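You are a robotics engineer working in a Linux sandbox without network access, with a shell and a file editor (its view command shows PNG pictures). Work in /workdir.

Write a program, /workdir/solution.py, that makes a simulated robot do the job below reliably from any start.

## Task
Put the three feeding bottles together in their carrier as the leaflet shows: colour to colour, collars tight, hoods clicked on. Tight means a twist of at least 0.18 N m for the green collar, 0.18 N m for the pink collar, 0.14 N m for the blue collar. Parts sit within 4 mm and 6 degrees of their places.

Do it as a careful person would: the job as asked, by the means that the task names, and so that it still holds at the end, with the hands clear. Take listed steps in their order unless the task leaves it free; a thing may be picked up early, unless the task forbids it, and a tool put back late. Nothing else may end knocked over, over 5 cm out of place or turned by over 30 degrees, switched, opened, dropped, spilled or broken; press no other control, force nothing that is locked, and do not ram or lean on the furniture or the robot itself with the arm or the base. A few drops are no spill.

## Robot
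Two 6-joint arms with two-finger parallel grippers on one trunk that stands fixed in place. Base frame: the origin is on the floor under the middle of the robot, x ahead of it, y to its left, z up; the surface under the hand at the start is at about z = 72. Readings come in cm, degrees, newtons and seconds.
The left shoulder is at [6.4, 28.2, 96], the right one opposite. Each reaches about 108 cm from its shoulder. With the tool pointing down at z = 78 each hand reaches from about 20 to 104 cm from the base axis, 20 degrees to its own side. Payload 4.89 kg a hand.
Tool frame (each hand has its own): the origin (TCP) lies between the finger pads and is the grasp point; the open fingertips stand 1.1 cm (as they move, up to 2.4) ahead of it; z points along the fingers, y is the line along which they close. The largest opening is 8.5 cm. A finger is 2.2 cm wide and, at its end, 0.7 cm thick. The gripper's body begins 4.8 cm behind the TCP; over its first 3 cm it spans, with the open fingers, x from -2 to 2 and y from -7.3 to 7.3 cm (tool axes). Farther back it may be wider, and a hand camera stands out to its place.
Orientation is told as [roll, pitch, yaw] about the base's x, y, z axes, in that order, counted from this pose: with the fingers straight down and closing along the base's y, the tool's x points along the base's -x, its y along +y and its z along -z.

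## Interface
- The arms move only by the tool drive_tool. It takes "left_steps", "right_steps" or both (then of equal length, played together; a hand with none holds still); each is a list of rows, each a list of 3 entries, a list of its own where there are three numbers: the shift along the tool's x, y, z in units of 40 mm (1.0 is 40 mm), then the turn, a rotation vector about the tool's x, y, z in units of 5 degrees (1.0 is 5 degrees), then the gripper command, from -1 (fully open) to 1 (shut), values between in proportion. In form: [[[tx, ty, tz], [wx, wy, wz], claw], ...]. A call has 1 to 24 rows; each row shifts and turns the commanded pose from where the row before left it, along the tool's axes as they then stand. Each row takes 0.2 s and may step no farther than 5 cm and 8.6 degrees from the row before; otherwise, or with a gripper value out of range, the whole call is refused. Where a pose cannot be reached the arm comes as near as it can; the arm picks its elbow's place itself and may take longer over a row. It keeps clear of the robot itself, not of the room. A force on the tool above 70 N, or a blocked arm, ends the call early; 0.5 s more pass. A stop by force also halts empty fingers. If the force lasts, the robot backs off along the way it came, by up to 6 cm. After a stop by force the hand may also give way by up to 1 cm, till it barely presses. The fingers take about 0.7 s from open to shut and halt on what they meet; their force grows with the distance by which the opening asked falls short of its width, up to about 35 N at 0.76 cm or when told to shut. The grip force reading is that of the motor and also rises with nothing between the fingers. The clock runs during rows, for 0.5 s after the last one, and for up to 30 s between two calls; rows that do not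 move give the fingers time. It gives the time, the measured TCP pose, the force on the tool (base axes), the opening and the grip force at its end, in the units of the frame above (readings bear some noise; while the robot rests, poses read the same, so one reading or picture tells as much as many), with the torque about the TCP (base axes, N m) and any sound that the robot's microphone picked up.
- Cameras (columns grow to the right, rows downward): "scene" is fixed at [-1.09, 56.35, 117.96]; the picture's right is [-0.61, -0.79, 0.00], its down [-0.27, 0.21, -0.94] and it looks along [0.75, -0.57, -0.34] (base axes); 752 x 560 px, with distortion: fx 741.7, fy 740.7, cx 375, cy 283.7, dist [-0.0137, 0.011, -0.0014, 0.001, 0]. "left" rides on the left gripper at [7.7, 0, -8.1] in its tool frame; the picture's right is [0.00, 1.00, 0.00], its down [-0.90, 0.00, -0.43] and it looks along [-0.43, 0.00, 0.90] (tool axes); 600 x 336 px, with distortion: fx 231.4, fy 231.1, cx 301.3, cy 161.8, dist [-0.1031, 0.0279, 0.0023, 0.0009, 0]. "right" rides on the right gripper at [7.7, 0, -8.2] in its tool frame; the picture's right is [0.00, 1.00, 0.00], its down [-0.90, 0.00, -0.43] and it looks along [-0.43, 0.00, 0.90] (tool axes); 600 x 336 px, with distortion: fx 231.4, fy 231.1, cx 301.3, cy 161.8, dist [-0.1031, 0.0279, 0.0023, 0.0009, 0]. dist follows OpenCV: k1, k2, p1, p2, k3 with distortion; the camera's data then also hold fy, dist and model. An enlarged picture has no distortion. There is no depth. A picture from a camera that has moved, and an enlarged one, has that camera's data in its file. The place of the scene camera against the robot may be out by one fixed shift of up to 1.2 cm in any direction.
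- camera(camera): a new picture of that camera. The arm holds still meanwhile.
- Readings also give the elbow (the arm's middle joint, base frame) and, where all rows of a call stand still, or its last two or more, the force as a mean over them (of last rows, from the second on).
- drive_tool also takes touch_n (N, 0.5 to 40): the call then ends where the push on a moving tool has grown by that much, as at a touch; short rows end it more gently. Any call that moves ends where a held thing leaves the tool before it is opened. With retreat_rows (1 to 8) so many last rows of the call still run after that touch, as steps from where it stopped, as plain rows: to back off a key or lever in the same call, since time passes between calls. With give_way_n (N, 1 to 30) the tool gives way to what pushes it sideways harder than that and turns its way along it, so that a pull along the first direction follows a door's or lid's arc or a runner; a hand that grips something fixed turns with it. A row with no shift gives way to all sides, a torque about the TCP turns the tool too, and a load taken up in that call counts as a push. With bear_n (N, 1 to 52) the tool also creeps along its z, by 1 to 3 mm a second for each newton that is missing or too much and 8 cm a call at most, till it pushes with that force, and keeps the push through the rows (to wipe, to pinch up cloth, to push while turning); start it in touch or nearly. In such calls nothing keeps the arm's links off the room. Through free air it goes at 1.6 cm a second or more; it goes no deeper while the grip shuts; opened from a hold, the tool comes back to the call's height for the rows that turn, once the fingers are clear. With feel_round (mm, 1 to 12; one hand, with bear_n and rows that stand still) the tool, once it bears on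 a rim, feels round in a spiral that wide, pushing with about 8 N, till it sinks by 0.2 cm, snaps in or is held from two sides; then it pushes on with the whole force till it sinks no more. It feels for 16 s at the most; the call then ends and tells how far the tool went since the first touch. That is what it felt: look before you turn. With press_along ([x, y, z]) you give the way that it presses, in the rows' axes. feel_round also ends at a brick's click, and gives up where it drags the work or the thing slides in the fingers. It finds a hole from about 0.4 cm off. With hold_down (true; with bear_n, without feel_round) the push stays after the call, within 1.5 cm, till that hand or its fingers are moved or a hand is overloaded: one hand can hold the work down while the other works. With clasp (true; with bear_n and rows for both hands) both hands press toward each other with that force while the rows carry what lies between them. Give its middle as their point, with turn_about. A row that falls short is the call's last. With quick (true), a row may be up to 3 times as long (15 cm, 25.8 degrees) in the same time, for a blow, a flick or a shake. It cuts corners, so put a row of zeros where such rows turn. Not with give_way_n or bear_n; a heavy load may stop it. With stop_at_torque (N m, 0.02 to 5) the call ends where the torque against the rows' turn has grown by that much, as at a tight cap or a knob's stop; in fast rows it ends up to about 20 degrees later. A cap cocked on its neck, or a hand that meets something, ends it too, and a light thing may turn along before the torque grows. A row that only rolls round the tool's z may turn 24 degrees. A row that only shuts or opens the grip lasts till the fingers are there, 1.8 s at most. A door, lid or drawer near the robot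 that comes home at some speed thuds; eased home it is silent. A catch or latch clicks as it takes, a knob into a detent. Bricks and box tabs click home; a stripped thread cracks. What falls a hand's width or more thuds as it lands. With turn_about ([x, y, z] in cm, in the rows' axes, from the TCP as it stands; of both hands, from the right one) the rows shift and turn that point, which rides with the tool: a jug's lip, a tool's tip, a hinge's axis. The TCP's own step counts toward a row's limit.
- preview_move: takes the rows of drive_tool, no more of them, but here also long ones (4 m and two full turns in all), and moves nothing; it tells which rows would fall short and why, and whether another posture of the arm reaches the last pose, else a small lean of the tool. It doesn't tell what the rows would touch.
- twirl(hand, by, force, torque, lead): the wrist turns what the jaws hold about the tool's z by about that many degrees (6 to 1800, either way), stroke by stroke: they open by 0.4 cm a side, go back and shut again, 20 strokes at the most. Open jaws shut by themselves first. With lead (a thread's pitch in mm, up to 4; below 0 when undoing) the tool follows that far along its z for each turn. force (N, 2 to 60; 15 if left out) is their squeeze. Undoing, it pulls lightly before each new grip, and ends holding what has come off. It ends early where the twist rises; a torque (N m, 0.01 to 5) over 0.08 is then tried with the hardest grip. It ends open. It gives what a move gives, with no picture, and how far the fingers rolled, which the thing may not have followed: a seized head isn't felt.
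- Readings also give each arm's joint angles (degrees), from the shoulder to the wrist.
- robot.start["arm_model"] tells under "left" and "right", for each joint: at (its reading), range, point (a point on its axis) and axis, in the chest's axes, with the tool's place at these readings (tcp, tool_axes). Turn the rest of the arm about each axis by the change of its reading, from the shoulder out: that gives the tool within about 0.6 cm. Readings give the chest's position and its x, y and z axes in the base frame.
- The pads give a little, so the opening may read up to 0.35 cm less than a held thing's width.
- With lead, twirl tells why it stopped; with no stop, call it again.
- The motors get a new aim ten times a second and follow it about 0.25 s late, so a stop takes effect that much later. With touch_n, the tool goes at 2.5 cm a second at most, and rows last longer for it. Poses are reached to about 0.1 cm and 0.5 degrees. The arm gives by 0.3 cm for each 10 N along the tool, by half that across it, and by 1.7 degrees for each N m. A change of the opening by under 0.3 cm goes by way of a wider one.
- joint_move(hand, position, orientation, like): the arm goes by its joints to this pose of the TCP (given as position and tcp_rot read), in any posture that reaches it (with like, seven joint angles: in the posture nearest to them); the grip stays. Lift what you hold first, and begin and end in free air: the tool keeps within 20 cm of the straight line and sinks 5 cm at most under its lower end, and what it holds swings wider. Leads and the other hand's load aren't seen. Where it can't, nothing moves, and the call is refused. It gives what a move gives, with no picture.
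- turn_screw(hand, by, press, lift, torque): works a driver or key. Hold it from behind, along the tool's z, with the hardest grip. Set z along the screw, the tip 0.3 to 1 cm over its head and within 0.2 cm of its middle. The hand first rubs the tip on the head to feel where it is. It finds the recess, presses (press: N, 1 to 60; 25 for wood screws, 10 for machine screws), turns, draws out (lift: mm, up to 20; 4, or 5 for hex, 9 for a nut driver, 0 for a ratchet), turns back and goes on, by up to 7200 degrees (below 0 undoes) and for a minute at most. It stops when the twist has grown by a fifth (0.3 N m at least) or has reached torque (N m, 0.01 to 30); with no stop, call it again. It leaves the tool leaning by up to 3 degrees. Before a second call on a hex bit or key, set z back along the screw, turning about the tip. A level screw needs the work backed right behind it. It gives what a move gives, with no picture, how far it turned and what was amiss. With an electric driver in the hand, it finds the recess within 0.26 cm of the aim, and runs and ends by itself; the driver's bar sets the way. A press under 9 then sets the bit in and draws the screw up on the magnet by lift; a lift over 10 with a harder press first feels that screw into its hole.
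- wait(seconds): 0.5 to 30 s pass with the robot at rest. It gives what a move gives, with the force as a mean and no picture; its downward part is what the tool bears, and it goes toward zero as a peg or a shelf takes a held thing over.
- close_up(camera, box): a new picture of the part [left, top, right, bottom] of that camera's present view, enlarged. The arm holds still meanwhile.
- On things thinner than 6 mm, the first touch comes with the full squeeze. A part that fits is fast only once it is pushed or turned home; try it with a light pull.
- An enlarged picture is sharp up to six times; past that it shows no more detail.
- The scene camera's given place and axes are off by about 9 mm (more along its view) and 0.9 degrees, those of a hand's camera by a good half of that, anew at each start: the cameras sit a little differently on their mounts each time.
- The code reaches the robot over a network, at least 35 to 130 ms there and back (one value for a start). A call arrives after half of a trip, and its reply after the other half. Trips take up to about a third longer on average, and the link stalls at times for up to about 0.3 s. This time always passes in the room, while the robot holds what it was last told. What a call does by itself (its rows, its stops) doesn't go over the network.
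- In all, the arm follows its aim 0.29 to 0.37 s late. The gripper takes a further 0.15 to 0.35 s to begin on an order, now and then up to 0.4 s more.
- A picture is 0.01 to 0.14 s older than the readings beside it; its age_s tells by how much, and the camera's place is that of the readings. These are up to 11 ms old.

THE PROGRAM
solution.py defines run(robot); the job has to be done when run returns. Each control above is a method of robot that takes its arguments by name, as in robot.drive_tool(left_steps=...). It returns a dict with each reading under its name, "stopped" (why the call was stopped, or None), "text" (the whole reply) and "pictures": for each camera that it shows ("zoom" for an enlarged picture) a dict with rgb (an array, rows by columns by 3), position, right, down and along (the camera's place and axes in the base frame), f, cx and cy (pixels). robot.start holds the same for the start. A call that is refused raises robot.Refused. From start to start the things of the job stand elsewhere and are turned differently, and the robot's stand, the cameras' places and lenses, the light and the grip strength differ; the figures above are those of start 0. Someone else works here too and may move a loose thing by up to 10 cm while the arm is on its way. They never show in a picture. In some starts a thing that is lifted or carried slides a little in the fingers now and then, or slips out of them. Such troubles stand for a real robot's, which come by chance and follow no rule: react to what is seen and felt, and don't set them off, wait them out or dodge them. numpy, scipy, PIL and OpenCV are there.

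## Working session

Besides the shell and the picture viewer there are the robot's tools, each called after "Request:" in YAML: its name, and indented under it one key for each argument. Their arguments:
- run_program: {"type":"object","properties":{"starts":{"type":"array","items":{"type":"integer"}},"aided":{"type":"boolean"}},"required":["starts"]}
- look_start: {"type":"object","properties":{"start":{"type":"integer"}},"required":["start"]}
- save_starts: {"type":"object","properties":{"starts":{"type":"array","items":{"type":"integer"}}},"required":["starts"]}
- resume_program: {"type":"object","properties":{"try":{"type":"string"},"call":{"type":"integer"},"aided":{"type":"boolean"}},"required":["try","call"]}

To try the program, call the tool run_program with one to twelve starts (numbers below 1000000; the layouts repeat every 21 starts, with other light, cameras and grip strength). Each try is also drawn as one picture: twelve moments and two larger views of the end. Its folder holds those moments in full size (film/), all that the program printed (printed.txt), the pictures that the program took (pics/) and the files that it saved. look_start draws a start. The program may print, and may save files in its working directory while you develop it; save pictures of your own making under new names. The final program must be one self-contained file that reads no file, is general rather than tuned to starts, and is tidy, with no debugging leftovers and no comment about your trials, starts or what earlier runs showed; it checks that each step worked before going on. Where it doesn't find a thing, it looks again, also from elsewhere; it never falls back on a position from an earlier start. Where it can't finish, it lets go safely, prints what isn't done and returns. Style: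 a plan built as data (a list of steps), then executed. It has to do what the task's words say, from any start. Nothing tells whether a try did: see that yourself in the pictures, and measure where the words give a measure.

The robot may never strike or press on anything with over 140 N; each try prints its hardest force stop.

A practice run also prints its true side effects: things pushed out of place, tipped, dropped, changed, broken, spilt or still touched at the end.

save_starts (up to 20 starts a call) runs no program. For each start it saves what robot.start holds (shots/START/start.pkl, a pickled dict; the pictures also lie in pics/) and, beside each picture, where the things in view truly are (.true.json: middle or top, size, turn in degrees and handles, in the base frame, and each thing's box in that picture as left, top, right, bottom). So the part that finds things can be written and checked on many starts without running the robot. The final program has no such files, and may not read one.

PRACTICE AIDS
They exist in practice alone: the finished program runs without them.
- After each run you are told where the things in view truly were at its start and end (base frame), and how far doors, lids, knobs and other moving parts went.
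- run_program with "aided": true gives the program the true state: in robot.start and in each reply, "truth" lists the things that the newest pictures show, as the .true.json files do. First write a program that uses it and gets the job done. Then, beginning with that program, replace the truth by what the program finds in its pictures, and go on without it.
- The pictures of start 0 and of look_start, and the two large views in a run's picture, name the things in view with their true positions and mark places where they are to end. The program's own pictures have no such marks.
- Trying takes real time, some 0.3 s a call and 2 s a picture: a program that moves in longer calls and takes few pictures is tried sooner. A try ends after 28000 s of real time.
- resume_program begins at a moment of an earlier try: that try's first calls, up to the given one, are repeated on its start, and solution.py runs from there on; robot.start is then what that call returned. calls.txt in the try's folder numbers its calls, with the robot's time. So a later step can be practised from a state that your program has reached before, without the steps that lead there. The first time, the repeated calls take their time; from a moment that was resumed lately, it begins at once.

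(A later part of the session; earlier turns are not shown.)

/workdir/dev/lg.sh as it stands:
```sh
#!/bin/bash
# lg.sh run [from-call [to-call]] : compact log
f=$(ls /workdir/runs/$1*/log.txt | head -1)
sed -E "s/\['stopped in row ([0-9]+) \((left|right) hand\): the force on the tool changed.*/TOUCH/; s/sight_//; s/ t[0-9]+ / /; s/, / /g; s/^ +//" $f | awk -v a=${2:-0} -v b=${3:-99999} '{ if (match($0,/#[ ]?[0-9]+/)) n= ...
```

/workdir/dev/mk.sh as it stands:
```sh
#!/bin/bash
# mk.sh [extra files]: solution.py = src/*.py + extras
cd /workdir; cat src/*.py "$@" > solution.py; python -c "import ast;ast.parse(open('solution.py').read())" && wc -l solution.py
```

Request:
run_program:
  starts: [2001,1995]
  aided: true

```text
start 2001: the program ran to its end; ended at 1609 s after 1064 calls; force stops 0; side effects: none; picture: runs/030_start2001/film.png
truly, at the start (base frame, cm): green feeding bottle middle [51.3, 22.0, 78.6], turned -173.0 degrees; vent tube middle [37.4, 15.6, 76.3], turned 2.0 degrees; teat middle [52.5, 31.9, 74.0], turned 81.0 degrees; pink feeding bottle middle [77.9, 24.4, 74.6], turned -85.0 degrees; vent tube middle [36.7, -12.2, 76.3], turned 14.0 degrees; teat middle [36.5, -18.9, 74.5], turned 164.0 degrees; blue feeding bottle middle [48.2, 1.6, 78.6], turned -100.0 degrees; vent tube middle [36.3, 2.1, 76.3], turned 83.0 degrees; teat middle [36.2, -25.3, 74.0], turned 103.0 degrees; green collar middle [42.8, -34.5, 74.0], turned -4.0 degrees; green hood middle [62.5, -42.9, 75.5], turned -135.0 degrees; pink collar middle [66.3, -31.5, 74.0], turned 115.0 degrees; pink hood middle [45.0, -7.5, 75.5], turned -177.0 degrees; blue collar middle [45.2, -43.0, 74.0], turned 91.0 degrees; blue hood middle [57.5, -27.9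, 75.5], turned 54.0 degrees; bottle leaflet middle [83.3, -5.2, 85.3], turned -90.0 degrees
truly, at the end (base frame, cm): green feeding bottle middle [59.6, 0.1, 79.2], turned 158.0 degrees; pink feeding bottle middle [59.5, -8.1, 79.2], turned -111.0 degrees; teat middle [59.6, -16.2, 87.1], turned -61.0 degrees; blue feeding bottle middle [59.6, -16.2, 79.2], turned -141.0 degrees; green collar middle [59.6, 0.1, 84.7], turned -39.0 degrees; green hood middle [59.6, 0.1, 87.5], turned 180.0 degrees; pink collar middle [59.5, -8.1, 84.7], turned 51.0 degrees; pink hood middle [59.5, -8.1, 87.5], turned -117.0 degrees; blue collar middle [59.6, -16.2, 84.7], turned -126.0 degrees; blue hood middle [59.6, -16.2, 87.5], turned 6.0 degrees
Trying to put the teat at the blue mark: the amber teat needs another grasp.
Trying to put the collar at the blue mark: the blue collar is not where it was.
The green collar is tight at 0.47 N m.
The pink collar is tight at 0.48 N m.
The blue collar is tight at 0.40 N m.
All three bottles are put together.

start 1995: the program ran to its end; ended at 1524 s after 945 calls; force stops 0; side effects: none; picture: runs/030_start1995/film.png
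truly, at the start (base frame, cm): green feeding bottle middle [82.6, 19.9, 78.6], turned 83.0 degrees; vent tube middle [52.2, 24.6, 76.3], turned -26.0 degrees; teat middle [66.7, 25.9, 75.0], turned -141.0 degrees; pink feeding bottle middle [55.8, 9.8, 78.6], turned -91.0 degrees; vent tube middle [77.4, 36.1, 76.3], turned 42.0 degrees; teat middle [50.3, -23.6, 74.0], turned -12.0 degrees; blue feeding bottle middle [54.2, 2.5, 78.6], turned -173.0 degrees; vent tube middle [73.9, 17.5, 74.2], turned -30.0 degrees; teat middle [54.8, 17.5, 75.0], turned 16.0 degrees; green collar middle [63.7, -1.7, 74.0], turned -62.0 degrees; green hood middle [79.7, -31.0, 75.5], turned -24.0 degrees; pink collar middle [52.3, -33.3, 73.7], turned -177.0 degrees; pink hood middle [59.8, -44.6, 74.5], turned 59.0 degrees; blue collar middle [68.7, -25.0, 74.0], turned 150.0 degrees; blue hood middle [77.2, -22.6, 75.5], turned -29.0 degrees; grey draining board middle [68.5, -3.0, 74.7], turned -90.0 degrees
truly, at the end (base frame, cm): green feeding bottle middle [74.4, 5.3, 79.2], turned 52.0 degrees; teat middle [74.7, -11.1, 87.1], turned -40.0 degrees; pink feeding bottle middle [74.6, -3.0, 79.2], turned -180.0 degrees; blue feeding bottle middle [74.6, -11.2, 79.2], turned -128.0 degrees; green collar middle [74.4, 5.3, 84.7], turned -39.0 degrees; green hood middle [74.4, 5.3, 87.5], turned -43.0 degrees; pink collar middle [74.6, -3.0, 84.7], turned -12.0 degrees; pink hood middle [74.6, -3.0, 87.5], turned -75.0 degrees; blue collar middle [74.6, -11.2, 84.7], turned 96.0 degrees; blue hood middle [74.6, -11.2, 87.5], turned 1.0 degrees
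truly, parts that move: brown mailer right inner wall turns from 90 (shut) to 0 (open) degrees: 0 at the start, 0 to 0 on the way, 0 at the end
The green collar is tight at 0.44 N m.
The pink collar is tight at 0.50 N m.
The blue collar is tight at 0.45 N m.
All three bottles are put together.
```

```bash
cd /workdir; for s in 2001 1995; do echo == $s; grep -E "FAR|MISSING|find_missing|TROUBLE|survey" runs/030_start$s/log.txt | cut -c1-330; done
```

```text
== 2001
  find_missing #97 t62 [-26 -66] 0.28 missing [] far 
FAR bottle [94.18, 25.84, 74.57]
FAR tube [90.18, 44.33, 73.64]
FAR teat [98.85, 35.73, 73.94]
FAR collar [91.96, -46.11, 72.93]
FAR hood [96.02, -58.05, 74.54]
>survey #195
  find_missing #225 t291 [-26 -66] 0.28 missing [('bottle', 'pink'), ('tube', 'white'), ('teat', 'amber'), ('collar', 'blue'), ('hood', 'green')] far 
  find_missing #237 t325 [14  0] 0.28 missing [('collar', 'blue'), ('hood', 'green')] far bo0.71 te0.62 tu0.53
  find_missing #248 t336 [14  0] 0.28 missing [] far bo0.71 te0.62 tu0.53 co0.74 ho0.69
  find_missing #248 t336 [-26 -66] 0.23 missing [] far bo0.71 te0.62 tu0.53 co0.74 ho0.69
MISSING [] [('pink bottle', [95.54, 26.21, 74.52], 90, 0.71), ('amber teat', [98.71, 35.73, 73.95], 0, 0.62), ('white tube', [90.35, 40.8, 73.18], 79, 0.53), ('blue collar', [91.92, -46.13, 73.0], 0, 0.74), ('green hood', [96.15, -58.08, 74.45], 0, 0.69)]
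TROUBLE #543 the amber teat needs another grasp
TROUBLE #662 the blue collar is not where it was
>survey #662
  find_missing #690 t934 [-26 -66] 0.28 missing [('hood', 'green')] far co0.78
  find_missing #702 t951 [14  0] 0.28 missing [('hood', 'green')] far co0.78
  find_missing #715 t964 [14  0] 0.28 missing [] far co0.78 ho0.69
  find_missing #715 t964 [-26 -66] 0.23 missing [] far co0.78 ho0.69
== 1995
  find_missing #91 t62 [-26 -66] 0.28 missing [] far 
FAR bottle [94.07, 31.11, 74.56]
FAR tube [90.0, 49.17, 73.62]
FAR teat [99.06, 41.0, 74.02]
FAR collar [92.04, -40.88, 73.05]
FAR hood [96.08, -53.06, 74.41]
>survey #197
  find_missing #225 t309 [-26 -66] 0.28 missing [] far bo0.72 co0.74 ho0.73 te0.66 tu0.42
  find_missing #225 t309 [-26 -66] 0.23 missing [] far bo0.72 co0.74 ho0.73 te0.66 tu0.42
MISSING [] [('green bottle', [93.62, 30.71, 74.6], 89, 0.72), ('pink collar', [92.09, -40.87, 73.02], 0, 0.74), ('pink hood', [96.16, -53.16, 74.49], 0, 0.73), ('amber teat', [99.04, 40.92, 73.9], 0, 0.66), ('white tube', [90.41, 47.66, 73.18], 80, 0.42)]
```

View /workdir/runs/030_start2001/film.png

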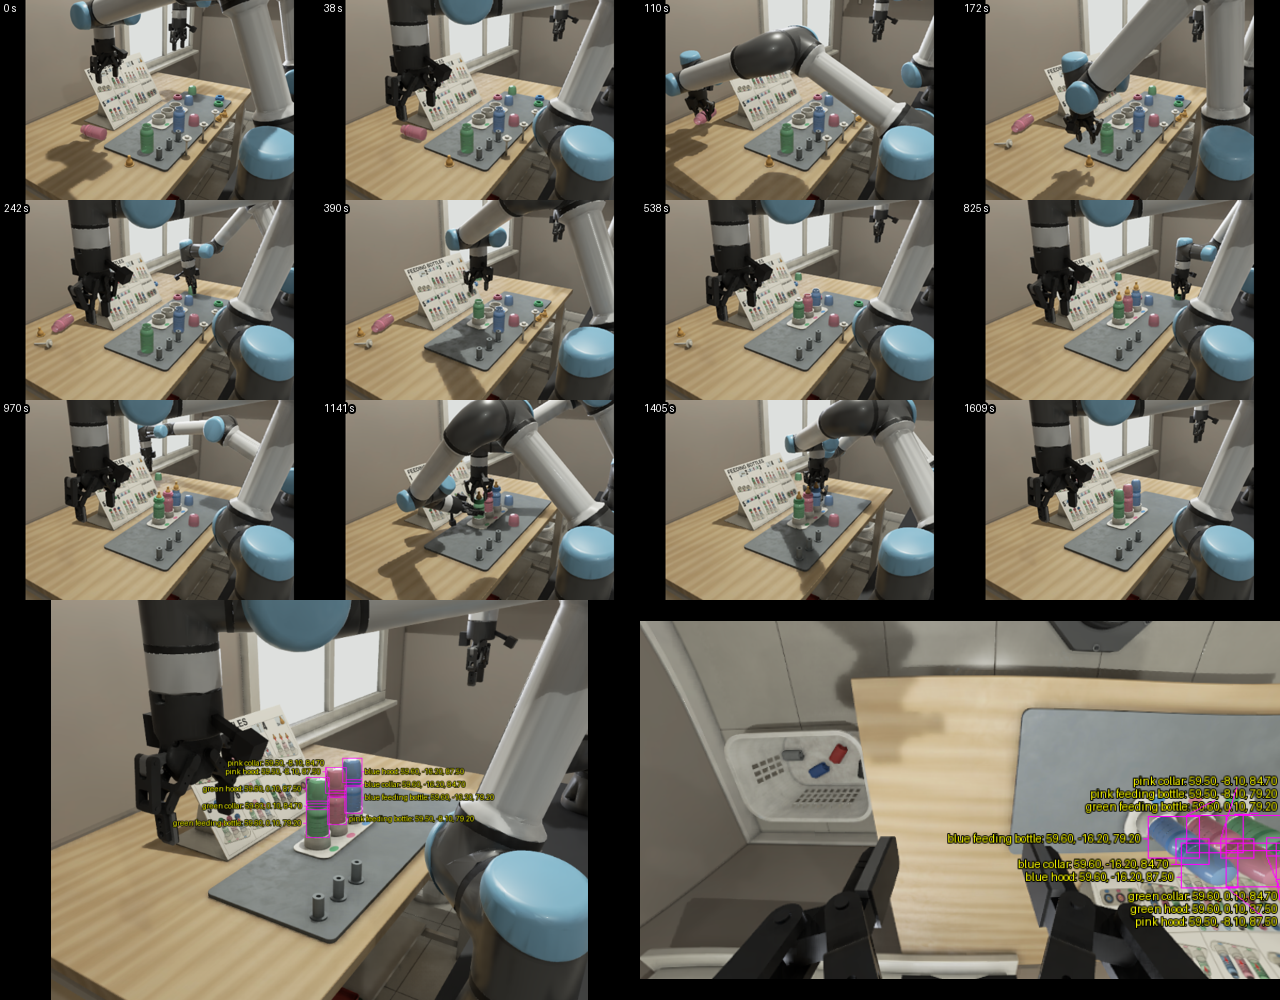

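```bash
cd /workdir; cp -r src dev/src_ctx7b; dev/mk.sh dev/dbg.py dev/drop.py; df -h /workdir | tail -1
```

```text
2084 solution.py
/dev/vda        252G  5.7G   76G   7% /
```

Request:
run_program:
  starts: [3004,3006,3008,3010,3012,3014,3016]
  aided: true

```text
start 3004: the program ran to its end; ended at 855 s after 625 calls; force stops 0; side effects: none; picture: runs/031_start3004/film.png
truly, at the start (base frame, cm): green feeding bottle middle [76.8, 22.3, 78.6], turned -108.0 degrees; vent tube middle [71.3, 37.0, 76.3], turned -11.0 degrees; teat middle [70.0, 23.6, 75.0], turned 88.0 degrees; pink feeding bottle middle [61.5, 37.1, 77.6], turned 124.0 degrees; vent tube middle [62.9, 27.2, 74.2], turned 14.0 degrees; teat middle [46.4, 16.7, 74.5], turned 133.0 degrees; blue feeding bottle middle [65.4, 15.0, 78.6], turned 76.0 degrees; vent tube middle [51.6, 6.9, 74.2], turned 41.0 degrees; teat middle [60.0, -5.8, 75.0], turned -28.0 degrees; green collar middle [65.2, -43.0, 73.0], turned 98.0 degrees; green hood middle [75.5, -30.7, 75.5], turned 57.0 degrees; pink collar middle [72.4, -21.3, 74.0], turned -178.0 degrees; pink hood middle [72.4, -42.7, 75.0], turned -88.0 degrees; blue collar middle [48.6, -5.0, 74.0], turned -75.0 degrees; blue hood middle [57.1, -36.0, 75.5], turned -21.0 degrees; grey draining board middle [63.5, -3.0, 74.7], turned -90.0 degrees
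truly, at the end (base frame, cm): green feeding bottle middle [69.4, 5.2, 79.2], turned -123.0 degrees; teat middle [69.5, 5.2, 87.1], turned 73.0 degrees; pink feeding bottle middle [69.5, -3.0, 79.2], turned 82.0 degrees; teat middle [69.6, -11.2, 87.1], turned -89.0 degrees; blue feeding bottle middle [69.6, -11.1, 79.2], turned 30.0 degrees; vent tube middle [69.6, -11.2, 81.6], turned 38.0 degrees; teat middle [69.5, -2.9, 87.1], turned -13.0 degrees; green collar middle [69.4, 5.2, 85.3], turned 77.0 degrees; green hood middle [75.5, -30.7, 75.5], turned 57.0 degrees; pink collar middle [69.5, -3.0, 85.3], turned 152.0 degrees; pink hood middle [72.4, -42.7, 75.0], turned -88.0 degrees; blue collar middle [73.4, 27.2, 74.0], turned 31.0 degrees; blue hood middle [57.1, -36.0, 75.5], turned -21.0 degrees
Trying to put the collar at the blue mark: the blue collar has left the fingers.
Trying to put the collar at the blue mark: the fingers missed the blue collar.
Trying to put the collar at the blue mark: the blue collar cannot be made out between the fingers.
Trying to put the collar at the blue mark: the blue collar cannot be made out between the fingers.
Trying to put the collar at the blue mark: the blue collar cannot be made out between the fingers.
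Trying to put the collar at the blue mark: the blue collar does not go in as it was held.
Trying to put the collar at the blue mark: there is no way to bring the blue collar to its place.
Trying to put the collar at the blue mark: there is no way to bring the blue collar to its place.
Not done: put the collar at the blue mark; tighten the collar at the green mark; tighten the collar at the pink mark; tighten the collar at the blue mark; put the hood at the green mark; put the hood at the pink mark; put the hood at the blue mark

start 3006: the program ran to its end; ended at 2193 s after 1863 calls; force stops 0; side effects: bottles teat0 on the floor; picture: runs/031_start3006/film.png
truly, at the start (base frame, cm): green feeding bottle middle [62.3, 19.8, 78.6], turned 98.0 degrees; vent tube middle [57.3, 27.4, 76.3], turned -164.0 degrees; teat middle [30.9, -20.4, 74.0], turned 62.0 degrees; pink feeding bottle middle [38.2, -4.2, 78.6], turned 167.0 degrees; vent tube middle [31.2, -3.0, 76.3], turned -170.0 degrees; teat middle [64.7, -19.0, 74.7], turned 172.0 degrees; blue feeding bottle middle [43.9, 28.9, 77.6], turned 175.0 degrees; vent tube middle [35.7, 27.5, 76.3], turned -24.0 degrees; teat middle [31.6, 5.6, 74.5], turned 147.0 degrees; green collar middle [39.4, -13.4, 74.0], turned -82.0 degrees; green hood middle [42.5, -53.0, 75.0], turned 94.0 degrees; pink collar middle [32.4, -45.1, 73.7], turned -121.0 degrees; pink hood middle [53.6, -53.6, 74.5], turned 129.0 degrees; blue collar middle [40.5, -24.2, 74.0], turned 135.0 degrees; blue hood middle [57.1, -32.0, 75.5], turned 98.0 degrees; bottle carrier middle [53.9, -13.0, 74.9], turned -90.0 degrees
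truly, at the end (base frame, cm): green feeding bottle middle [54.5, -4.8, 79.2], turned 69.0 degrees; vent tube middle [54.5, -4.7, 81.6], turned 166.0 degrees; pink feeding bottle middle [54.5, -13.0, 79.2], turned -148.0 degrees; vent tube middle [54.5, -12.9, 81.6], turned -153.0 degrees; teat middle [54.4, -12.9, 87.1], turned 178.0 degrees; blue feeding bottle middle [54.5, -21.3, 79.2], turned 130.0 degrees; vent tube middle [54.6, -21.3, 81.6], turned -81.0 degrees; teat middle [54.5, -4.8, 87.1], turned 117.0 degrees; green collar middle [39.4, -13.4, 74.0], turned -82.0 degrees; green hood middle [42.5, -53.0, 75.0], turned 94.0 degrees; pink collar middle [32.4, -45.1, 73.7], turned -121.0 degrees; pink hood middle [53.6, -53.6, 74.5], turned 129.0 degrees; blue collar middle [40.5, -24.2, 74.0], turned 135.0 degrees; blue hood middle [57.1, -32.0, 75.5], turned 98.0 degrees
Trying to put the teat at the green mark: the amber teat has left the fingers.
Trying to put the teat at the pink mark: the amber teat needs another grasp.
Trying to put the teat at the blue mark: the amber teat has been moved.
Trying to put the teat at the blue mark: the amber teat is not to be found.
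Trying to put the teat at the blue mark: the amber teat is not to be found.
Trying to put the teat at the blue mark: the amber teat is not to be found.
Trying to put the teat at the blue mark: the amber teat is not to be found.
Trying to put the teat at the blue mark: the amber teat is not to be found.
Trying to put the teat at the blue mark: the amber teat is not to be found.
Trying to put the teat at the blue mark: the amber teat is not to be found.
Not done: put the teat at the blue mark; put the collar at the green mark; put the collar at the pink mark; put the collar at the blue mark; tighten the collar at the green mark; tighten the collar at the pink mark; tighten the collar at the blue mark; put the hood at the green mark; put the hood at the pink mark; put the hood at the blue mark

start 3008: the program ran to its end; ended at 1794 s after 1182 calls; force stops 0; side effects: none; picture: runs/031_start3008/film.png
truly, at the start (base frame, cm): green feeding bottle middle [70.3, 19.8, 78.6], turned -75.0 degrees; vent tube middle [44.5, 5.8, 73.6], turned -135.0 degrees; teat middle [54.2, 30.7, 74.5], turned -125.0 degrees; pink feeding bottle middle [63.2, 36.5, 74.6], turned -180.0 degrees; vent tube middle [40.5, 19.1, 76.3], turned 175.0 degrees; teat middle [66.2, 10.4, 75.0], turned 33.0 degrees; blue feeding bottle middle [53.8, 10.8, 78.6], turned 174.0 degrees; vent tube middle [58.0, 19.8, 74.2], turned -112.0 degrees; teat middle [51.4, -25.8, 75.0], turned -178.0 degrees; green collar middle [63.2, -37.4, 74.0], turned 151.0 degrees; green hood middle [41.3, -19.3, 75.0], turned -76.0 degrees; pink collar middle [51.2, -46.1, 73.7], turned -127.0 degrees; pink hood middle [46.6, -36.1, 75.5], turned -25.0 degrees; blue collar middle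 [55.3, -37.0, 74.0], turned -175.0 degrees; blue hood middle [75.2, -35.9, 75.1], turned 158.0 degrees; grey draining board middle [58.5, -8.0, 74.7], turned -90.0 degrees
truly, at the end (base frame, cm): green feeding bottle middle [64.5, 0.2, 79.2], turned -104.0 degrees; pink feeding bottle middle [64.6, -8.1, 79.2], turned 159.0 degrees; blue feeding bottle middle [64.5, -16.1, 79.2], turned -112.0 degrees; teat middle [64.6, 0.2, 87.1], turned -135.0 degrees; green collar middle [64.5, 0.2, 84.7], turned 44.0 degrees; green hood middle [64.5, 0.2, 87.5], turned -105.0 degrees; pink collar middle [64.6, -8.1, 84.7], turned 148.0 degrees; pink hood middle [64.6, -8.1, 87.5], turned -39.0 degrees; blue collar middle [64.5, -16.1, 84.7], turned 116.0 degrees; blue hood middle [64.5, -16.1, 87.5], turned -16.0 degrees
Trying to put the tube at the pink mark: the white tube has left the fingers.
Trying to put the tube at the pink mark: there is no way to bring the white tube to its place.
Trying to put the teat at the blue mark: the amber teat has left the fingers.
The green collar is tight at 0.55 N m.
The pink collar is tight at 0.45 N m.
The blue collar is tight at 0.41 N m.
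Trying to put the hood at the green mark: the green hood has left the fingers.
Trying to put the hood at the green mark: the green hood needs another grasp.
Trying to put the hood at the green mark: the green hood stopped short of its place.
Trying to put the hood at the green mark: the green hood stopped short of its place.
Trying to put the hood at the green mark: the green hood stopped short of its place.
Trying to put the hood at the green mark: the green hood does not go in as it was held.
Trying to put the hood at the green mark: there is no way to bring the green hood to its place.
All three bottles are put together.

start 3010: the program ran to its end; ended at 1694 s after 1071 calls; force stops 0; side effects: none; picture: runs/031_start3010/film.png
truly, at the start (base frame, cm): green feeding bottle middle [73.3, 19.6, 78.6], turned -14.0 degrees; vent tube middle [60.6, 23.8, 74.2], turned 74.0 degrees; teat middle [52.9, -1.0, 75.0], turned 28.0 degrees; pink feeding bottle middle [66.6, 38.2, 74.6], turned 14.0 degrees; vent tube middle [49.0, 11.7, 74.2], turned -74.0 degrees; teat middle [41.4, 1.7, 74.0], turned -91.0 degrees; blue feeding bottle middle [61.1, 33.3, 77.6], turned -28.0 degrees; vent tube middle [50.9, 21.5, 74.2], turned 135.0 degrees; teat middle [41.3, -40.3, 74.0], turned 156.0 degrees; green collar middle [49.9, -9.5, 74.0], turned -47.0 degrees; green hood middle [53.8, -22.3, 75.5], turned -116.0 degrees; pink collar middle [41.4, -29.5, 73.5], turned 141.0 degrees; pink hood middle [55.3, -32.4, 75.5], turned -88.0 degrees; blue collar middle [45.6, -20.9, 74.0], turned -59.0 degrees; blue hood middle [53.8, -39.7, 75.5], turned 159.0 degrees; bottle leaflet middle [87.7, -12.3, 85.3], turned -96.0 degrees
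truly, at the end (base frame, cm): green feeding bottle middle [64.5, 0.1, 79.2], turned -43.0 degrees; teat middle [64.5, 0.1, 87.1], turned 59.0 degrees; pink feeding bottle middle [64.6, -8.1, 79.2], turned 180.0 degrees; vent tube middle [64.6, -8.1, 81.6], turned 148.0 degrees; teat middle [64.6, -8.2, 87.1], turned -79.0 degrees; blue feeding bottle middle [64.5, -16.3, 79.2], turned -51.0 degrees; vent tube middle [64.5, -16.3, 81.6], turned 95.0 degrees; teat middle [64.5, -16.3, 87.1], turned -179.0 degrees; green collar middle [64.5, 0.1, 84.7], turned -18.0 degrees; green hood middle [64.5, 0.1, 87.5], turned -85.0 degrees; pink collar middle [64.6, -8.1, 84.7], turned 166.0 degrees; pink hood middle [64.6, -8.1, 87.5], turned -44.0 degrees; blue collar middle [64.5, -16.3, 84.7], turned 172.0 degrees; blue hood middle [64.5, -16.3, 87.5], turned -152.0 degrees
Trying to put the bottle at the pink mark: the pink bottle has left the fingers.
Trying to get ready: the left hand was stopped on its way.
Trying to put the bottle at the pink mark: there is no way to bring the pink bottle to its place.
Trying to put the tube at the green mark: the white tube has left the fingers.
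Trying to put the tube at the green mark: there is no way to bring the white tube to its place.
Trying to put the teat at the pink mark: the amber teat has left the fingers.
The green collar is tight at 0.40 N m.
The pink collar is tight at 0.45 N m.
The blue collar is tight at 0.37 N m.
All three bottles are put together.

start 3012: the program ran to its end; ended at 1461 s after 911 calls; force stops 0; side effects: none; picture: runs/031_start3012/film.png
truly, at the start (base frame, cm): green feeding bottle middle [49.1, 27.4, 77.6], turned -129.0 degrees; vent tube middle [35.5, -2.3, 76.3], turned 130.0 degrees; teat middle [49.8, 18.4, 75.0], turned -179.0 degrees; pink feeding bottle middle [76.8, 13.0, 74.6], turned 91.0 degrees; vent tube middle [56.5, 27.6, 76.3], turned -95.0 degrees; teat middle [36.6, -40.1, 74.0], turned -101.0 degrees; blue feeding bottle middle [60.4, 6.3, 78.6], turned 17.0 degrees; vent tube middle [68.3, -6.6, 73.7], turned -149.0 degrees; teat middle [36.0, -17.6, 74.0], turned -134.0 degrees; green collar middle [52.8, -38.5, 74.0], turned -114.0 degrees; green hood middle [36.2, -49.3, 75.0], turned -12.0 degrees; pink collar middle [49.2, -47.9, 74.0], turned 79.0 degrees; pink hood middle [45.1, -7.2, 75.5], turned -27.0 degrees; blue collar middle [44.5, -15.9, 74.0], turned 0.0 degrees; blue hood middle [66.8, -47.7, 75.5], turned 140.0 degrees; bottle leaflet middle [82.1, -16.5, 85.3], turned -90.0 degrees
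truly, at the end (base frame, cm): green feeding bottle middle [59.5, -4.8, 79.2], turned -159.0 degrees; teat middle [59.4, -4.8, 87.1], turned 150.0 degrees; pink feeding bottle middle [59.6, -13.1, 79.2], turned 2.0 degrees; teat middle [59.7, -21.2, 87.1], turned -93.0 degrees; blue feeding bottle middle [59.7, -21.2, 79.2], turned -29.0 degrees; teat middle [59.6, -13.0, 87.1], turned -136.0 degrees; green collar middle [59.5, -4.8, 84.7], turned -56.0 degrees; green hood middle [59.5, -4.8, 87.5], turned 25.0 degrees; pink collar middle [59.6, -13.1, 84.7], turned 120.0 degrees; pink hood middle [59.6, -13.1, 87.5], turned -72.0 degrees; blue collar middle [59.7, -21.2, 84.7], turned -58.0 degrees; blue hood middle [59.7, -21.2, 87.5], turned 92.0 degrees
Trying to put the bottle at the pink mark: there is no way to bring the pink bottle to its place.
Trying to put the teat at the blue mark: the amber teat has left the fingers.
Trying to put the teat at the blue mark: the amber teat needs another grasp.
Trying to put the teat at the blue mark: the amber teat needs another grasp.
Trying to put the teat at the blue mark: the amber teat needs another grasp.
The green collar is tight at 0.41 N m.
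The pink collar is tight at 0.46 N m.
The blue collar is tight at 0.51 N m.
All three bottles are put together.

start 3014: the program ran to its end; ended at 1763 s after 1125 calls; force stops 0; side effects: none; picture: runs/031_start3014/film.png
truly, at the start (base frame, cm): green feeding bottle middle [66.3, 21.7, 78.6], turned 178.0 degrees; vent tube middle [53.1, 43.8, 76.3], turned -10.0 degrees; teat middle [42.6, 7.9, 75.0], turned -173.0 degrees; pink feeding bottle middle [58.7, 27.1, 78.6], turned 125.0 degrees; vent tube middle [50.4, 30.4, 74.2], turned 34.0 degrees; teat middle [37.1, 28.2, 74.6], turned 13.0 degrees; blue feeding bottle middle [68.3, 35.3, 78.6], turned -16.0 degrees; vent tube middle [48.0, 1.7, 74.2], turned -94.0 degrees; teat middle [62.3, -22.2, 75.0], turned -67.0 degrees; green collar middle [68.0, -31.4, 74.0], turned 144.0 degrees; green hood middle [54.0, -32.6, 75.5], turned -122.0 degrees; pink collar middle [36.0, -23.0, 73.0], turned 40.0 degrees; pink hood middle [43.0, -31.5, 75.5], turned -111.0 degrees; blue collar middle [36.6, -11.6, 73.6], turned 90.0 degrees; blue hood middle [46.2, -21.9, 75.5], turned 9.0 degrees; bottle leaflet middle [81.2, -4.9, 85.3], turned -92.0 degrees
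truly, at the end (base frame, cm): green feeding bottle middle [59.5, 10.1, 79.2], turned 167.0 degrees; pink feeding bottle middle [59.4, 1.9, 79.2], turned 86.0 degrees; teat middle [59.6, -6.3, 87.1], turned 38.0 degrees; blue feeding bottle middle [59.5, -6.3, 79.2], turned -61.0 degrees; green collar middle [59.5, 10.1, 84.7], turned 82.0 degrees; green hood middle [59.5, 10.1, 87.5], turned 158.0 degrees; pink collar middle [59.4, 1.9, 84.7], turned 62.0 degrees; pink hood middle [59.4, 1.9, 87.5], turned -135.0 degrees; blue collar middle [59.5, -6.3, 84.7], turned 26.0 degrees; blue hood middle [59.5, -6.3, 87.5], turned 75.0 degrees
Trying to put the tube at the pink mark: the white tube has left the fingers.
The green collar is tight at 0.43 N m.
The pink collar is tight at 0.52 N m.
The blue collar is tight at 0.36 N m.
Trying to put the hood at the green mark: the green hood has left the fingers.
Trying to put the hood at the green mark: the green hood has left the fingers.
Trying to put the hood at the blue mark: the blue hood has left the fingers.
Trying to put the hood at the blue mark: there is no way to bring the blue hood to its place.
Trying to put the hood at the green mark: the green hood has left the fingers.
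All three bottles are put together.

start 3016: the program ran to its end; ended at 1296 s after 932 calls; force stops 0; side effects: none; picture: runs/031_start3016/film.png
truly, at the start (base frame, cm): green feeding bottle middle [45.7, 23.1, 78.6], turned 84.0 degrees; vent tube middle [45.9, 14.0, 74.2], turned -163.0 degrees; teat middle [31.8, 24.9, 74.5], turned -171.0 degrees; pink feeding bottle middle [54.3, 32.1, 77.6], turned -69.0 degrees; vent tube middle [37.3, 30.9, 76.3], turned -9.0 degrees; teat middle [43.7, -24.4, 75.0], turned 5.0 degrees; blue feeding bottle middle [33.8, 7.3, 78.6], turned -21.0 degrees; vent tube middle [62.4, 25.1, 73.6], turned 120.0 degrees; teat middle [32.1, -15.4, 74.6], turned 161.0 degrees; green collar middle [52.3, -49.3, 73.0], turned 27.0 degrees; green hood middle [43.4, -49.4, 74.5], turned 176.0 degrees; pink collar middle [51.2, -27.9, 74.0], turned 121.0 degrees; pink hood middle [32.0, -38.0, 75.2], turned 171.0 degrees; blue collar middle [31.7, -1.7, 73.6], turned -114.0 degrees; blue hood middle [65.6, -38.9, 75.1], turned -164.0 degrees; bottle leaflet middle [77.2, -6.7, 85.3], turned -91.0 degrees
truly, at the end (base frame, cm): green feeding bottle middle [54.5, 2.3, 79.2], turned 65.0 degrees; teat middle [44.9, 20.0, 74.4], turned -129.0 degrees; pink feeding bottle middle [53.5, 21.9, 75.7], turned -82.0 degrees; teat middle [54.5, 2.2, 87.1], turned 45.0 degrees; blue feeding bottle middle [55.6, -14.1, 79.2], turned -75.0 degrees; teat middle [55.6, -14.0, 87.1], turned 127.0 degrees; green collar middle [54.5, 2.3, 85.3], turned -53.0 degrees; green hood middle [43.4, -49.4, 74.5], turned 176.0 degrees; pink collar middle [47.0, 20.6, 75.4], turned 49.0 degrees; pink hood middle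 [32.0, -38.0, 75.2], turned 171.0 degrees; blue collar middle [55.6, -14.1, 85.4], turned -79.0 degrees; blue hood middle [65.6, -38.9, 75.1], turned -164.0 degrees
Trying to put the bottle at the blue mark: the blue bottle has left the fingers.
Trying to put the bottle at the blue mark: there is no way to bring the blue bottle to its place.
Trying to put the tube at the blue mark: the white tube has left the fingers.
Trying to put the teat at the pink mark: the amber teat has left the fingers.
Trying to put the collar at the pink mark: the pink collar has left the fingers.
Trying to put the collar at the pink mark: there is no way to bring the pink collar to its place.
Trying to get ready: the pink collar has left the fingers.
Trying to put the collar at the pink mark: there is no way to bring the pink collar to its place.
Trying to put the collar at the pink mark: the pink bottle in the carrier is not where it was.
Trying to put the collar at the pink mark: the pink bottle in the carrier is not where it was.
Trying to put the collar at the pink mark: the pink bottle in the carrier is not where it was.
Trying to put the collar at the pink mark: the left hand was stopped on its way.
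Trying to get ready: the pink collar has left the fingers.
Trying to put the collar at the pink mark: there is no way to bring the pink collar to its place.
Not done: put the collar at the pink mark; tighten the collar at the green mark; tighten the collar at the pink mark; tighten the collar at the blue mark; put the hood at the green mark; put the hood at the pink mark; put the hood at the blue mark
```

```bash
cd /workdir; grep -H DROP runs/031_*/log.txt | sed 's/runs.031_start//; s/.log.txt//'; n=$(grep DROP runs/031_start3004/log.txt | tail -1 | sed -E 's/DROP #([0-9]+).*/\1/'); dev/lg.sh 031_start3004 $n | grep -v "^>put" | head -60
```

```text
3004:DROP #467 blue collar [68.5, -10.19, 93.06] 0 travel
3006:DROP #314 amber teat [30.85, -20.42, 89.43] 0 travel
3008:DROP #259 white tube [64.49, -8.02, 91.12] 0 shift
3008:DROP #495 amber teat [54.21, 30.79, 77.73] 21 shift
3008:DROP #900 green hood [44.47, -16.88, 94.06] 12 travel
3010:DROP #159 pink bottle [64.5, -8.04, 82.99] 0 shift
3010:DROP #336 white tube [64.57, 0.15, 90.14] 0 shift
3010:DROP #572 amber teat [41.33, 1.66, 75.68] 0 shift
3012:DROP #420 amber teat [36.57, -40.12, 77.36] 0 shift
3014:DROP #241 white tube [52.66, 11.66, 89.15] 11 travel
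3014:DROP #808 green hood [53.93, -32.63, 77.17] 0 shift
3014:DROP #1019 green hood [56.67, -18.19, 97.56] 0 travel
3016:DROP #172 blue bottle [54.53, -16.17, 84.41] 0 shift
3016:DROP #470 amber teat [32.14, -15.41, 90.55] 24 travel
3016:DROP #625 pink collar [54.51, -8.0, 92.06] 0 shift
DROP #467 blue collar [68.5 -10.19 93.06] 0 travel
TROUBLE #471 the blue collar has left the fingers
>survey #471
find_parts #499 ho0.68 co0.61 ho0.60 ho0.51
loose #504 blue collar sc 0.44 d [-0.02 0.1 0.06] ERR [-0.4 0.18 0.68] tilt 42.9/163
loose #506 blue collar sc 0.38 d [0.01 0.01 -0.03] ERR [-0.39 0.19 0.65] tilt 43.5/163
TROUBLE #512 the fingers missed the blue collar
>survey #514
find_parts #540 ho0.67 co0.60 ho0.59 ho0.51
loose #543 blue collar sc 0.47 d [-0.1 -0.0 0.14] ERR [-0.48 0.1 0.74] tilt 44.8/164
loose #545 blue collar sc 0.37 d [-0.02 -0.02 -0.0] ERR [-0.5 0.08 0.74] tilt 44.8/164
close_on #551 right w5.04 gap 4.97 lean 20
standing #559 blue bottle sc 0.51 d [0.09 -0.1 0.0] ERR [0.01 -0.12 -0.02] tilt 0.0/0
TROUBLE #561 the blue collar cannot be made out between the fingers
standing #570 blue bottle sc 0.52 d [0.12 -0.08 0.0] ERR [0.03 -0.11 -0.02] tilt 0.0/0
TROUBLE #572 the blue collar cannot be made out between the fingers
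standing #581 blue bottle sc 0.50 d [0.1 -0.1 0.0] ERR [0.01 -0.12 -0.02] tilt 0.0/0
TROUBLE #583 the blue collar cannot be made out between the fingers
>set_aside #583
# 590 right {'touch_n': 3} [72.39 26.96 77.4] gap 4.97 F [0.2 0.1 1.7] M [0.02 0.03 0.0] TOUCH
TROUBLE #592 the blue collar does not go in as it was held
>survey #592
find_parts #623 ho0.66 co0.71 ho0.59 ho0.54
TROUBLE #623 there is no way to bring the blue collar to its place
>make_room #623
TROUBLE #623 there is no way to bring the blue collar to its place
cpu 85 calls 625 time 855.3
wall {'preview_move': 62 'drive_tool': 731 'camera': 34 'close_up': 79}
```

```bash
cd /workdir; cat dev/fv.py
```

```text
# fv.py run n1 n2 ... : overlay of the last fit at/before each call number (guess blue, result red/yellow)
exec(open('/workdir/dev/vis.py').read())
def load_fits(run):
    D=pickle.load(open(glob.glob(f'/workdir/runs/{run}*/fits.pkl')[0],'rb')); M={}
    for h,m in D['mounts'].items(): M[h]=Mount(); M[h].shift,M[h].turn,M[h].grey=m
    def mk(r):
        p=dict(r['pic']); p['rgb']=cv2.imdecode(p['rgb'],1); v=View(p,M[r['hand']],Pose(*r['pose']),r['pieces']); v.gap=r['gap']; v.hand=r['hand']; v.n=r['n']; return v
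    return D,mk
if __name__=='__main__' and 'fv.py' in sys.argv[0]:
    D,mk=load_fits(sys.argv[1]); ims=[]
    for n in sys.argv[2:]:
        if n[0]=='v':
            r=[r for r in D['all'] if r['n']<=int(n[1:])][-1]; im=draw(mk(r),[]); cv2.putText(im,str(r['n']),(4,14),0,.5,(0,255,255)); ims.append(im); continue
        f=[f for f in D['fits'] if f['n']<=int(n)][-1]; g=Part(*f['guess']); p=replace(g,foot=f['got'][0],axis=f['got'][1])
        for r in f['views']:
            im=draw(mk(r),[p]); cv2.putText(im,f"{f['n']} {f['who']} {f['got'][2]:.2f}",(4,14),0,.5,(0,255,255)); ims.append(im)
    tile(ims,min(3,len(ims)))
```

```bash
cd /workdir; python3 dev/fv.py 031_start3004 504 506 561 v597 v600 2>&1 | tail -3; python3 - <<'EOF'
import cv2
im=cv2.imread('/workdir/dev/o.png'); cv2.imwrite('/workdir/dev/o.png',cv2.resize(im,None,fx=.8,fy=.8,interpolation=cv2.INTER_AREA))
EOF
```

```text
(no output)
```

View /workdir/dev/o.png

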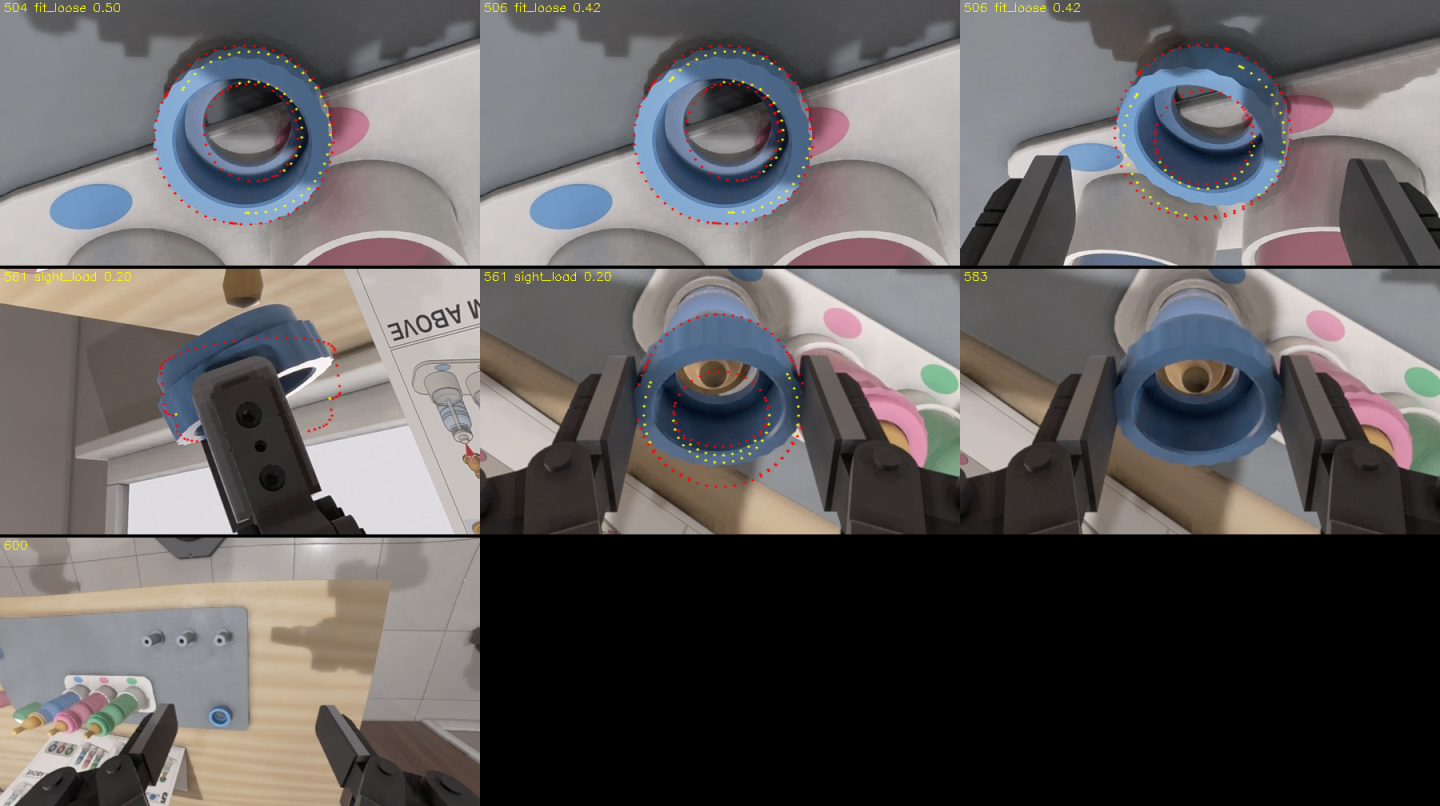

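```bash
cd /workdir; dev/lg.sh 031_start3016 620 | grep -v "^>put" | cut -c1-170 | head -70
```

```text
close_on #621 right w5.04 gap 5.11 lean 0
DROP #625 pink collar [54.51 -8.0 92.06] 0 shift
TROUBLE #628 the pink collar has left the fingers
>survey #628
find_parts #656 ho0.77 co0.76 ho0.73 ho0.53 co0.66
TROUBLE #656 there is no way to bring the pink collar to its place
>make_room #656
loose #661 pink collar sc 0.64 d [-0.01 -0.01 -0.04] ERR [0.01 0.03 0.11] tilt 1.3/0
loose #663 pink collar sc 0.61 d [0.01 0.03 -0.05] ERR [0.02 0.06 0.06] tilt 1.1/0
close_on #669 left w5.04 gap 5.08 lean 0
# 670 left {} [54.56 -7.97 90.73] gap 3.72 F [0.3 0.6 0.1] M [0.02 -0.05 -0.01] ['stopped in row 6 (left hand): the held thing left the tool; the commanded pose is now th
TROUBLE #670 the pink collar has left the fingers
>survey #672
find_parts #698 ho0.76 co0.76 ho0.73 ho0.53 co0.65
loose #701 blue collar sc 0.60 d [0.05 0.04 -0.03] ERR [-0.01 0.02 -0.03] tilt 12.8/14
loose #703 blue collar sc 0.62 d [0.01 -0.0 -0.04] ERR [-0.0 0.02 -0.08] tilt 12.8/14
close_on #709 right w5.04 gap 5.04 lean 10
standing #717 blue bottle sc 0.59 d [0.06 0.07 0.0] ERR [0.07 0.05 0.01] tilt 0.0/0
load #719 gap 5.04 sc 0.74 change 0.13 ERR [-0.02 0.02 0.02] tilt 1.8/2
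# 723 right {'touch_n': 8} [54.88 -15.92 86.82] gap 5.04 F [0.0 -0.6 1.3] M [0.0 0.02 0.02] TOUCH
lower #723 True short 0.09 off [0.04 0.05] F [0.0 -0.6 1.3] gap 5.04
inspect #727 blue collar sc 0.56 d [-0.07 0.02 0.12] ERR [-0.0 -0.03 0.03] tilt 1.5/0
TROUBLE #729 there is no way to bring the pink collar to its place
>make_room #729
loose #733 pink collar sc 0.56 d [0.16 0.1 -0.35] ERR [0.09 0.04 -0.2] tilt 1.7/0
loose #735 pink collar sc 0.60 d [-0.06 -0.03 0.11] ERR [0.03 0.0 -0.09] tilt 1.1/0
close_on #739 right w5.04 gap 5.09 lean 0
>set_aside #740
# 743 right {'touch_n': 3} [55.57 21.97 77.2] gap 5.01 F [0.8 0.0 1.4] M [0.01 0.01 0.01] TOUCH
>survey #745
find_missing #773 [-26 -66] 0.28 missing [('teat' 'amber')]
find_parts #773 ho0.73 ho0.62 ho0.51 co0.36
loose #778 pink collar sc 0.20 d [0.22 0.27 0.05] ERR [0.04 0.1 -0.16] tilt 116.5/91
loose #780 pink collar sc 0.21 d [-0.03 -0.01 -0.02] ERR [0.02 0.09 -0.17] tilt 116.7/91
close_on #786 left w5.04 gap 4.92 lean -60
TROUBLE #796 the pink bottle in the carrier is not where it was
>survey #796
find_missing #824 [-26 -66] 0.28 missing [('teat' 'amber')]
find_parts #824 ho0.76 ho0.72 ho0.67
TROUBLE #833 the pink bottle in the carrier is not where it was
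>survey #833
find_missing #861 [-26 -66] 0.28 missing [('teat' 'amber')]
find_parts #861 ho0.76 ho0.72 ho0.64
TROUBLE #870 the pink bottle in the carrier is not where it was
>survey #870
find_missing #898 [-26 -66] 0.28 missing [('teat' 'amber')]
find_parts #898 ho0.76 ho0.72 ho0.64
>set_aside #898
# 902 left {} [55.88 22.01 83.2] gap 4.78 F [0.2 -0.1 -0.5] M [0.0 -0.04 0.02] ['stopped in row 14 (left hand): the held thing left the tool; the commanded pose is now th
TROUBLE #902 the left hand was stopped on its way
>survey #902
TROUBLE #904 the pink collar has left the fingers
>survey #904
find_missing #930 [-26 -66] 0.28 missing [('teat' 'amber')]
find_parts #930 ho0.71 ho0.65 ho0.49 co0.52
TROUBLE #930 there is no way to bring the pink collar to its place
cpu 215 calls 932 time 1296.2
wall {'preview_move': 148 'drive_tool': 1078 'camera': 73 'close_up': 78}
```

```bash
cd /workdir; echo 3006; dev/lg.sh 031_start3006 305 470 | grep -E "DROP|TROUB|find_|loose|close_on" | cut -c1-150 | head -20; echo 3008;  dev/lg.sh 031_start3008 895 1130 | grep -v "^>put" | cut -c1-170 | head -40;  echo 3010;  dev/lg.sh 031_start3010 155 240 | cut -c1-170 | head -20
```

```text
3006
loose #305 amber teat sc 0.54 d [-0.09 -0.05 0.28] ERR [-0.06 -0.0 0.13] tilt 0.0/0
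loose #307 amber teat sc 0.54 d [0.01 -0.02 0.05] ERR [-0.05 -0.02 0.18] tilt 0.0/0
close_on #313 right w2.5 gap 2.58 lean 10
DROP #314 amber teat [30.85 -20.42 89.43] 0 travel
TROUBLE #318 the amber teat has left the fingers
find_missing #346 [-26 -66] 0.28 missing [('teat' 'amber')]
find_parts #346 co0.74 co0.71 co0.69 ho0.64 ho0.61 ho0.50 te0.65 te0.61
find_missing #357 [14  0] 0.28 missing [('teat' 'amber')]
find_missing #368 [14  0] 0.28 missing []
loose #373 amber teat sc 0.35 d [-0.15 -0.07 0.23] ERR [-0.07 -0.01 0.12] tilt 19.9/19
loose #375 amber teat sc 0.40 d [-0.02 -0.01 -0.01] ERR [-0.08 -0.01 0.11] tilt 19.5/19
close_on #379 left w2.5 gap 2.55 lean 20
loose #407 amber teat sc 0.11 d [-0.48 0.44 0.06] ERR [-2.82 -1.39 0.55] tilt 75.4/31
TROUBLE #407 the amber teat needs another grasp
loose #411 amber teat sc 0.64 d [0.07 -0.02 0.06] ERR [-0.09 0.05 -0.05] tilt 30.6/31
loose #413 amber teat sc 0.60 d [0.0 -0.01 0.02] ERR [-0.08 0.04 -0.02] tilt 30.3/31
close_on #417 right w1.15 gap 1.24 lean -20
TROUBLE #444 the amber teat has been moved
3008
close_on #899 right w5.06 gap 5.02 lean 0
DROP #900 green hood [44.47 -16.88 94.06] 12 travel
# 903 right {} [57.46 -7.38 94.19] gap 5.92 F [0.7 1.0 0.7] M [-0.02 0.0 0.02] ['heard: thud']
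TROUBLE #904 the green hood has left the fingers
>survey #904
find_parts #933 ho0.72 ho0.64 ho0.45
loose #937 green hood sc 0.46 d [0.66 -0.78 -0.03] ERR [0.38 -0.67 0.76] tilt 33.8/169
TROUBLE #937 the green hood needs another grasp
loose #940 pink hood sc 0.44 d [0.03 -0.05 0.16] ERR [-0.04 -0.01 0.11] tilt 0.0/0
loose #942 pink hood sc 0.45 d [0.0 0.01 -0.01] ERR [-0.03 -0.0 0.09] tilt 0.0/0
close_on #948 right w5.06 gap 5.07 lean 0
standing #956 pink collar sc 0.55 d [-0.1 0.01 0.0] ERR [-0.02 -0.02 -0.03] tilt 0.0/0
load #958 gap 5.07 sc 0.61 change 0.07 ERR [0.03 0.03 -0.04] tilt 0.4/1
# 965 right {'touch_n': 25} [64.66 -8.13 87.35] gap 5.07 F [-2.1 1.4 23.7] M [0.0 0.08 -0.02] ['heard: snap']
lower #965 True short -0.18 off [0.04 -0.01] F [-2.1 1.4 23.7] gap 5.07
loose #973 blue hood sc 0.56 d [0.16 0.03 0.14] ERR [0.07 0.04 0.07] tilt 15.6/16
loose #975 blue hood sc 0.58 d [0.01 0.02 0.01] ERR [0.08 0.06 0.08] tilt 15.8/16
close_on #981 right w5.06 gap 4.97 lean 0
standing #991 blue collar sc 0.58 d [-0.06 -0.02 0.0] ERR [0.02 -0.06 -0.03] tilt 0.0/0
load #993 gap 4.97 sc 0.72 change 0.15 ERR [0.01 -0.07 -0.1] tilt 0.4/1
# 1000 right {'touch_n': 25} [64.63 -16.11 87.62] gap 4.94 F [0.9 -0.1 1.1] M [0.07 -0.06 -0.02] ['heard: snap' 'stopped in row 16 (right hand): the force on the tool cha
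lower #1000 True short -0.01 off [0.07 0.03] F [0.9 -0.1 1.1] gap 4.94
loose #1008 green hood sc 0.23 d [-0.24 0.52 0.06] ERR [0.14 -0.25 0.82] tilt 37.5/169
loose #1010 green hood sc 0.33 d [0.28 0.16 0.06] ERR [0.43 -0.09 0.89] tilt 35.2/169
close_on #1015 right w5.06 gap 4.97 lean -10
standing #1023 green collar sc 0.48 d [-0.08 0.0 0.0] ERR [0.05 -0.0 -0.03] tilt 0.0/0
load #1025 gap 4.97 sc 0.27 change 1.19 ERR [0.19 0.09 0.59] tilt 16.9/170
load #1028 gap 4.97 sc 0.29 change 0.37 ERR [0.29 0.1 0.51] tilt 5.7/172
load #1031 gap 4.97 sc 0.26 change 0.36 ERR [0.37 0.18 0.59] tilt 4.6/175
# 1034 right {'touch_n': 5} [64.65 0.41 92.69] gap 4.97 F [-0.4 -0.1 0.5] M [-0.02 -0.01 0.02] TOUCH
lower #1034 False short 4.97 off [-0.07 0.04] F [-0.4 -0.1 0.5] gap 4.97
TROUBLE #1035 the green hood stopped short of its place
standing #1044 green collar sc 0.59 d [-0.08 -0.02 0.0] ERR [0.05 -0.03 -0.03] tilt 0.0/0
load #1046 gap 4.97 sc 0.29 change 0.74 ERR [0.05 -0.12 0.75] tilt 8.7/172
load #1049 gap 4.97 sc 0.33 change 0.66 ERR [0.31 0.06 0.58] tilt 10.5/164
load #1052 gap 4.97 sc 0.27 change 0.13 ERR [0.28 0.12 0.53] tilt 0.3/174
# 1055 right {'touch_n': 5} [64.84 0.31 92.66] gap 4.97 F [0.0 -0.1 1.6] M [-0.01 0.02 -0.03] TOUCH
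lower #1055 False short 4.92 off [0.03 -0.01] F [0.0 -0.1 1.6] gap 4.97
TROUBLE #1056 the green hood stopped short of its place
standing #1065 green collar sc 0.55 d [-0.07 -0.0 0.0] ERR [0.06 -0.01 -0.03] tilt 0.0/0
3010
standing #155 grey cup sc 0.38 d [-0.0 -0.04 -0.0] 
load #157 gap 5.12 sc 0.70 change 0.06 ERR [-0.01 -0.03 -0.04] tilt 0.3/0
DROP #159 pink bottle [64.5 -8.04 82.99] 0 shift
TROUBLE #162 the pink bottle has left the fingers
>survey #162
# 166 left {} [63.9 -8.12 87.06] gap 3.96 F [0.0 1.3 0.4] M [0.0 0.02 0.0] ['stopped in row 3 (left hand): the held thing left the tool; the commanded pose is now the mea
TROUBLE #166 the left hand was stopped on its way
>survey #166
find_parts #192 bo0.66 bo0.54 co0.75 co0.72 co0.71 ho0.71 ho0.70 ho0.49 te0.59 tu0.56 tu0.56 tu0.55 te0.54 te0.54
>put #192 bottle pink
TROUBLE #192 there is no way to bring the pink bottle to its place
>make_room #192
loose #195 pink bottle sc 0.38 d [0.0 -0.09 0.27] ERR [0.03 0.02 0.18] tilt 0.8/0
loose #197 pink bottle sc 0.40 d [-0.0 -0.01 -0.13] ERR [0.03 0.02 0.05] tilt 0.6/0
close_on #203 right w5.2 gap 5.2 lean 0
>set_aside #204
# 207 right {'touch_n': 3} [67.49 -38.01 80.64] gap 5.2 F [-0.2 0.6 1.0] M [0.01 0.0 0.01] TOUCH
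>survey #209
find_parts #239 bo0.66 bo0.60 co0.76 co0.71 co0.71 ho0.70 ho0.70 ho0.50 te0.59 tu0.58 tu0.57 tu0.55 te0.54 te0.53
>put #239 bottle blue
```

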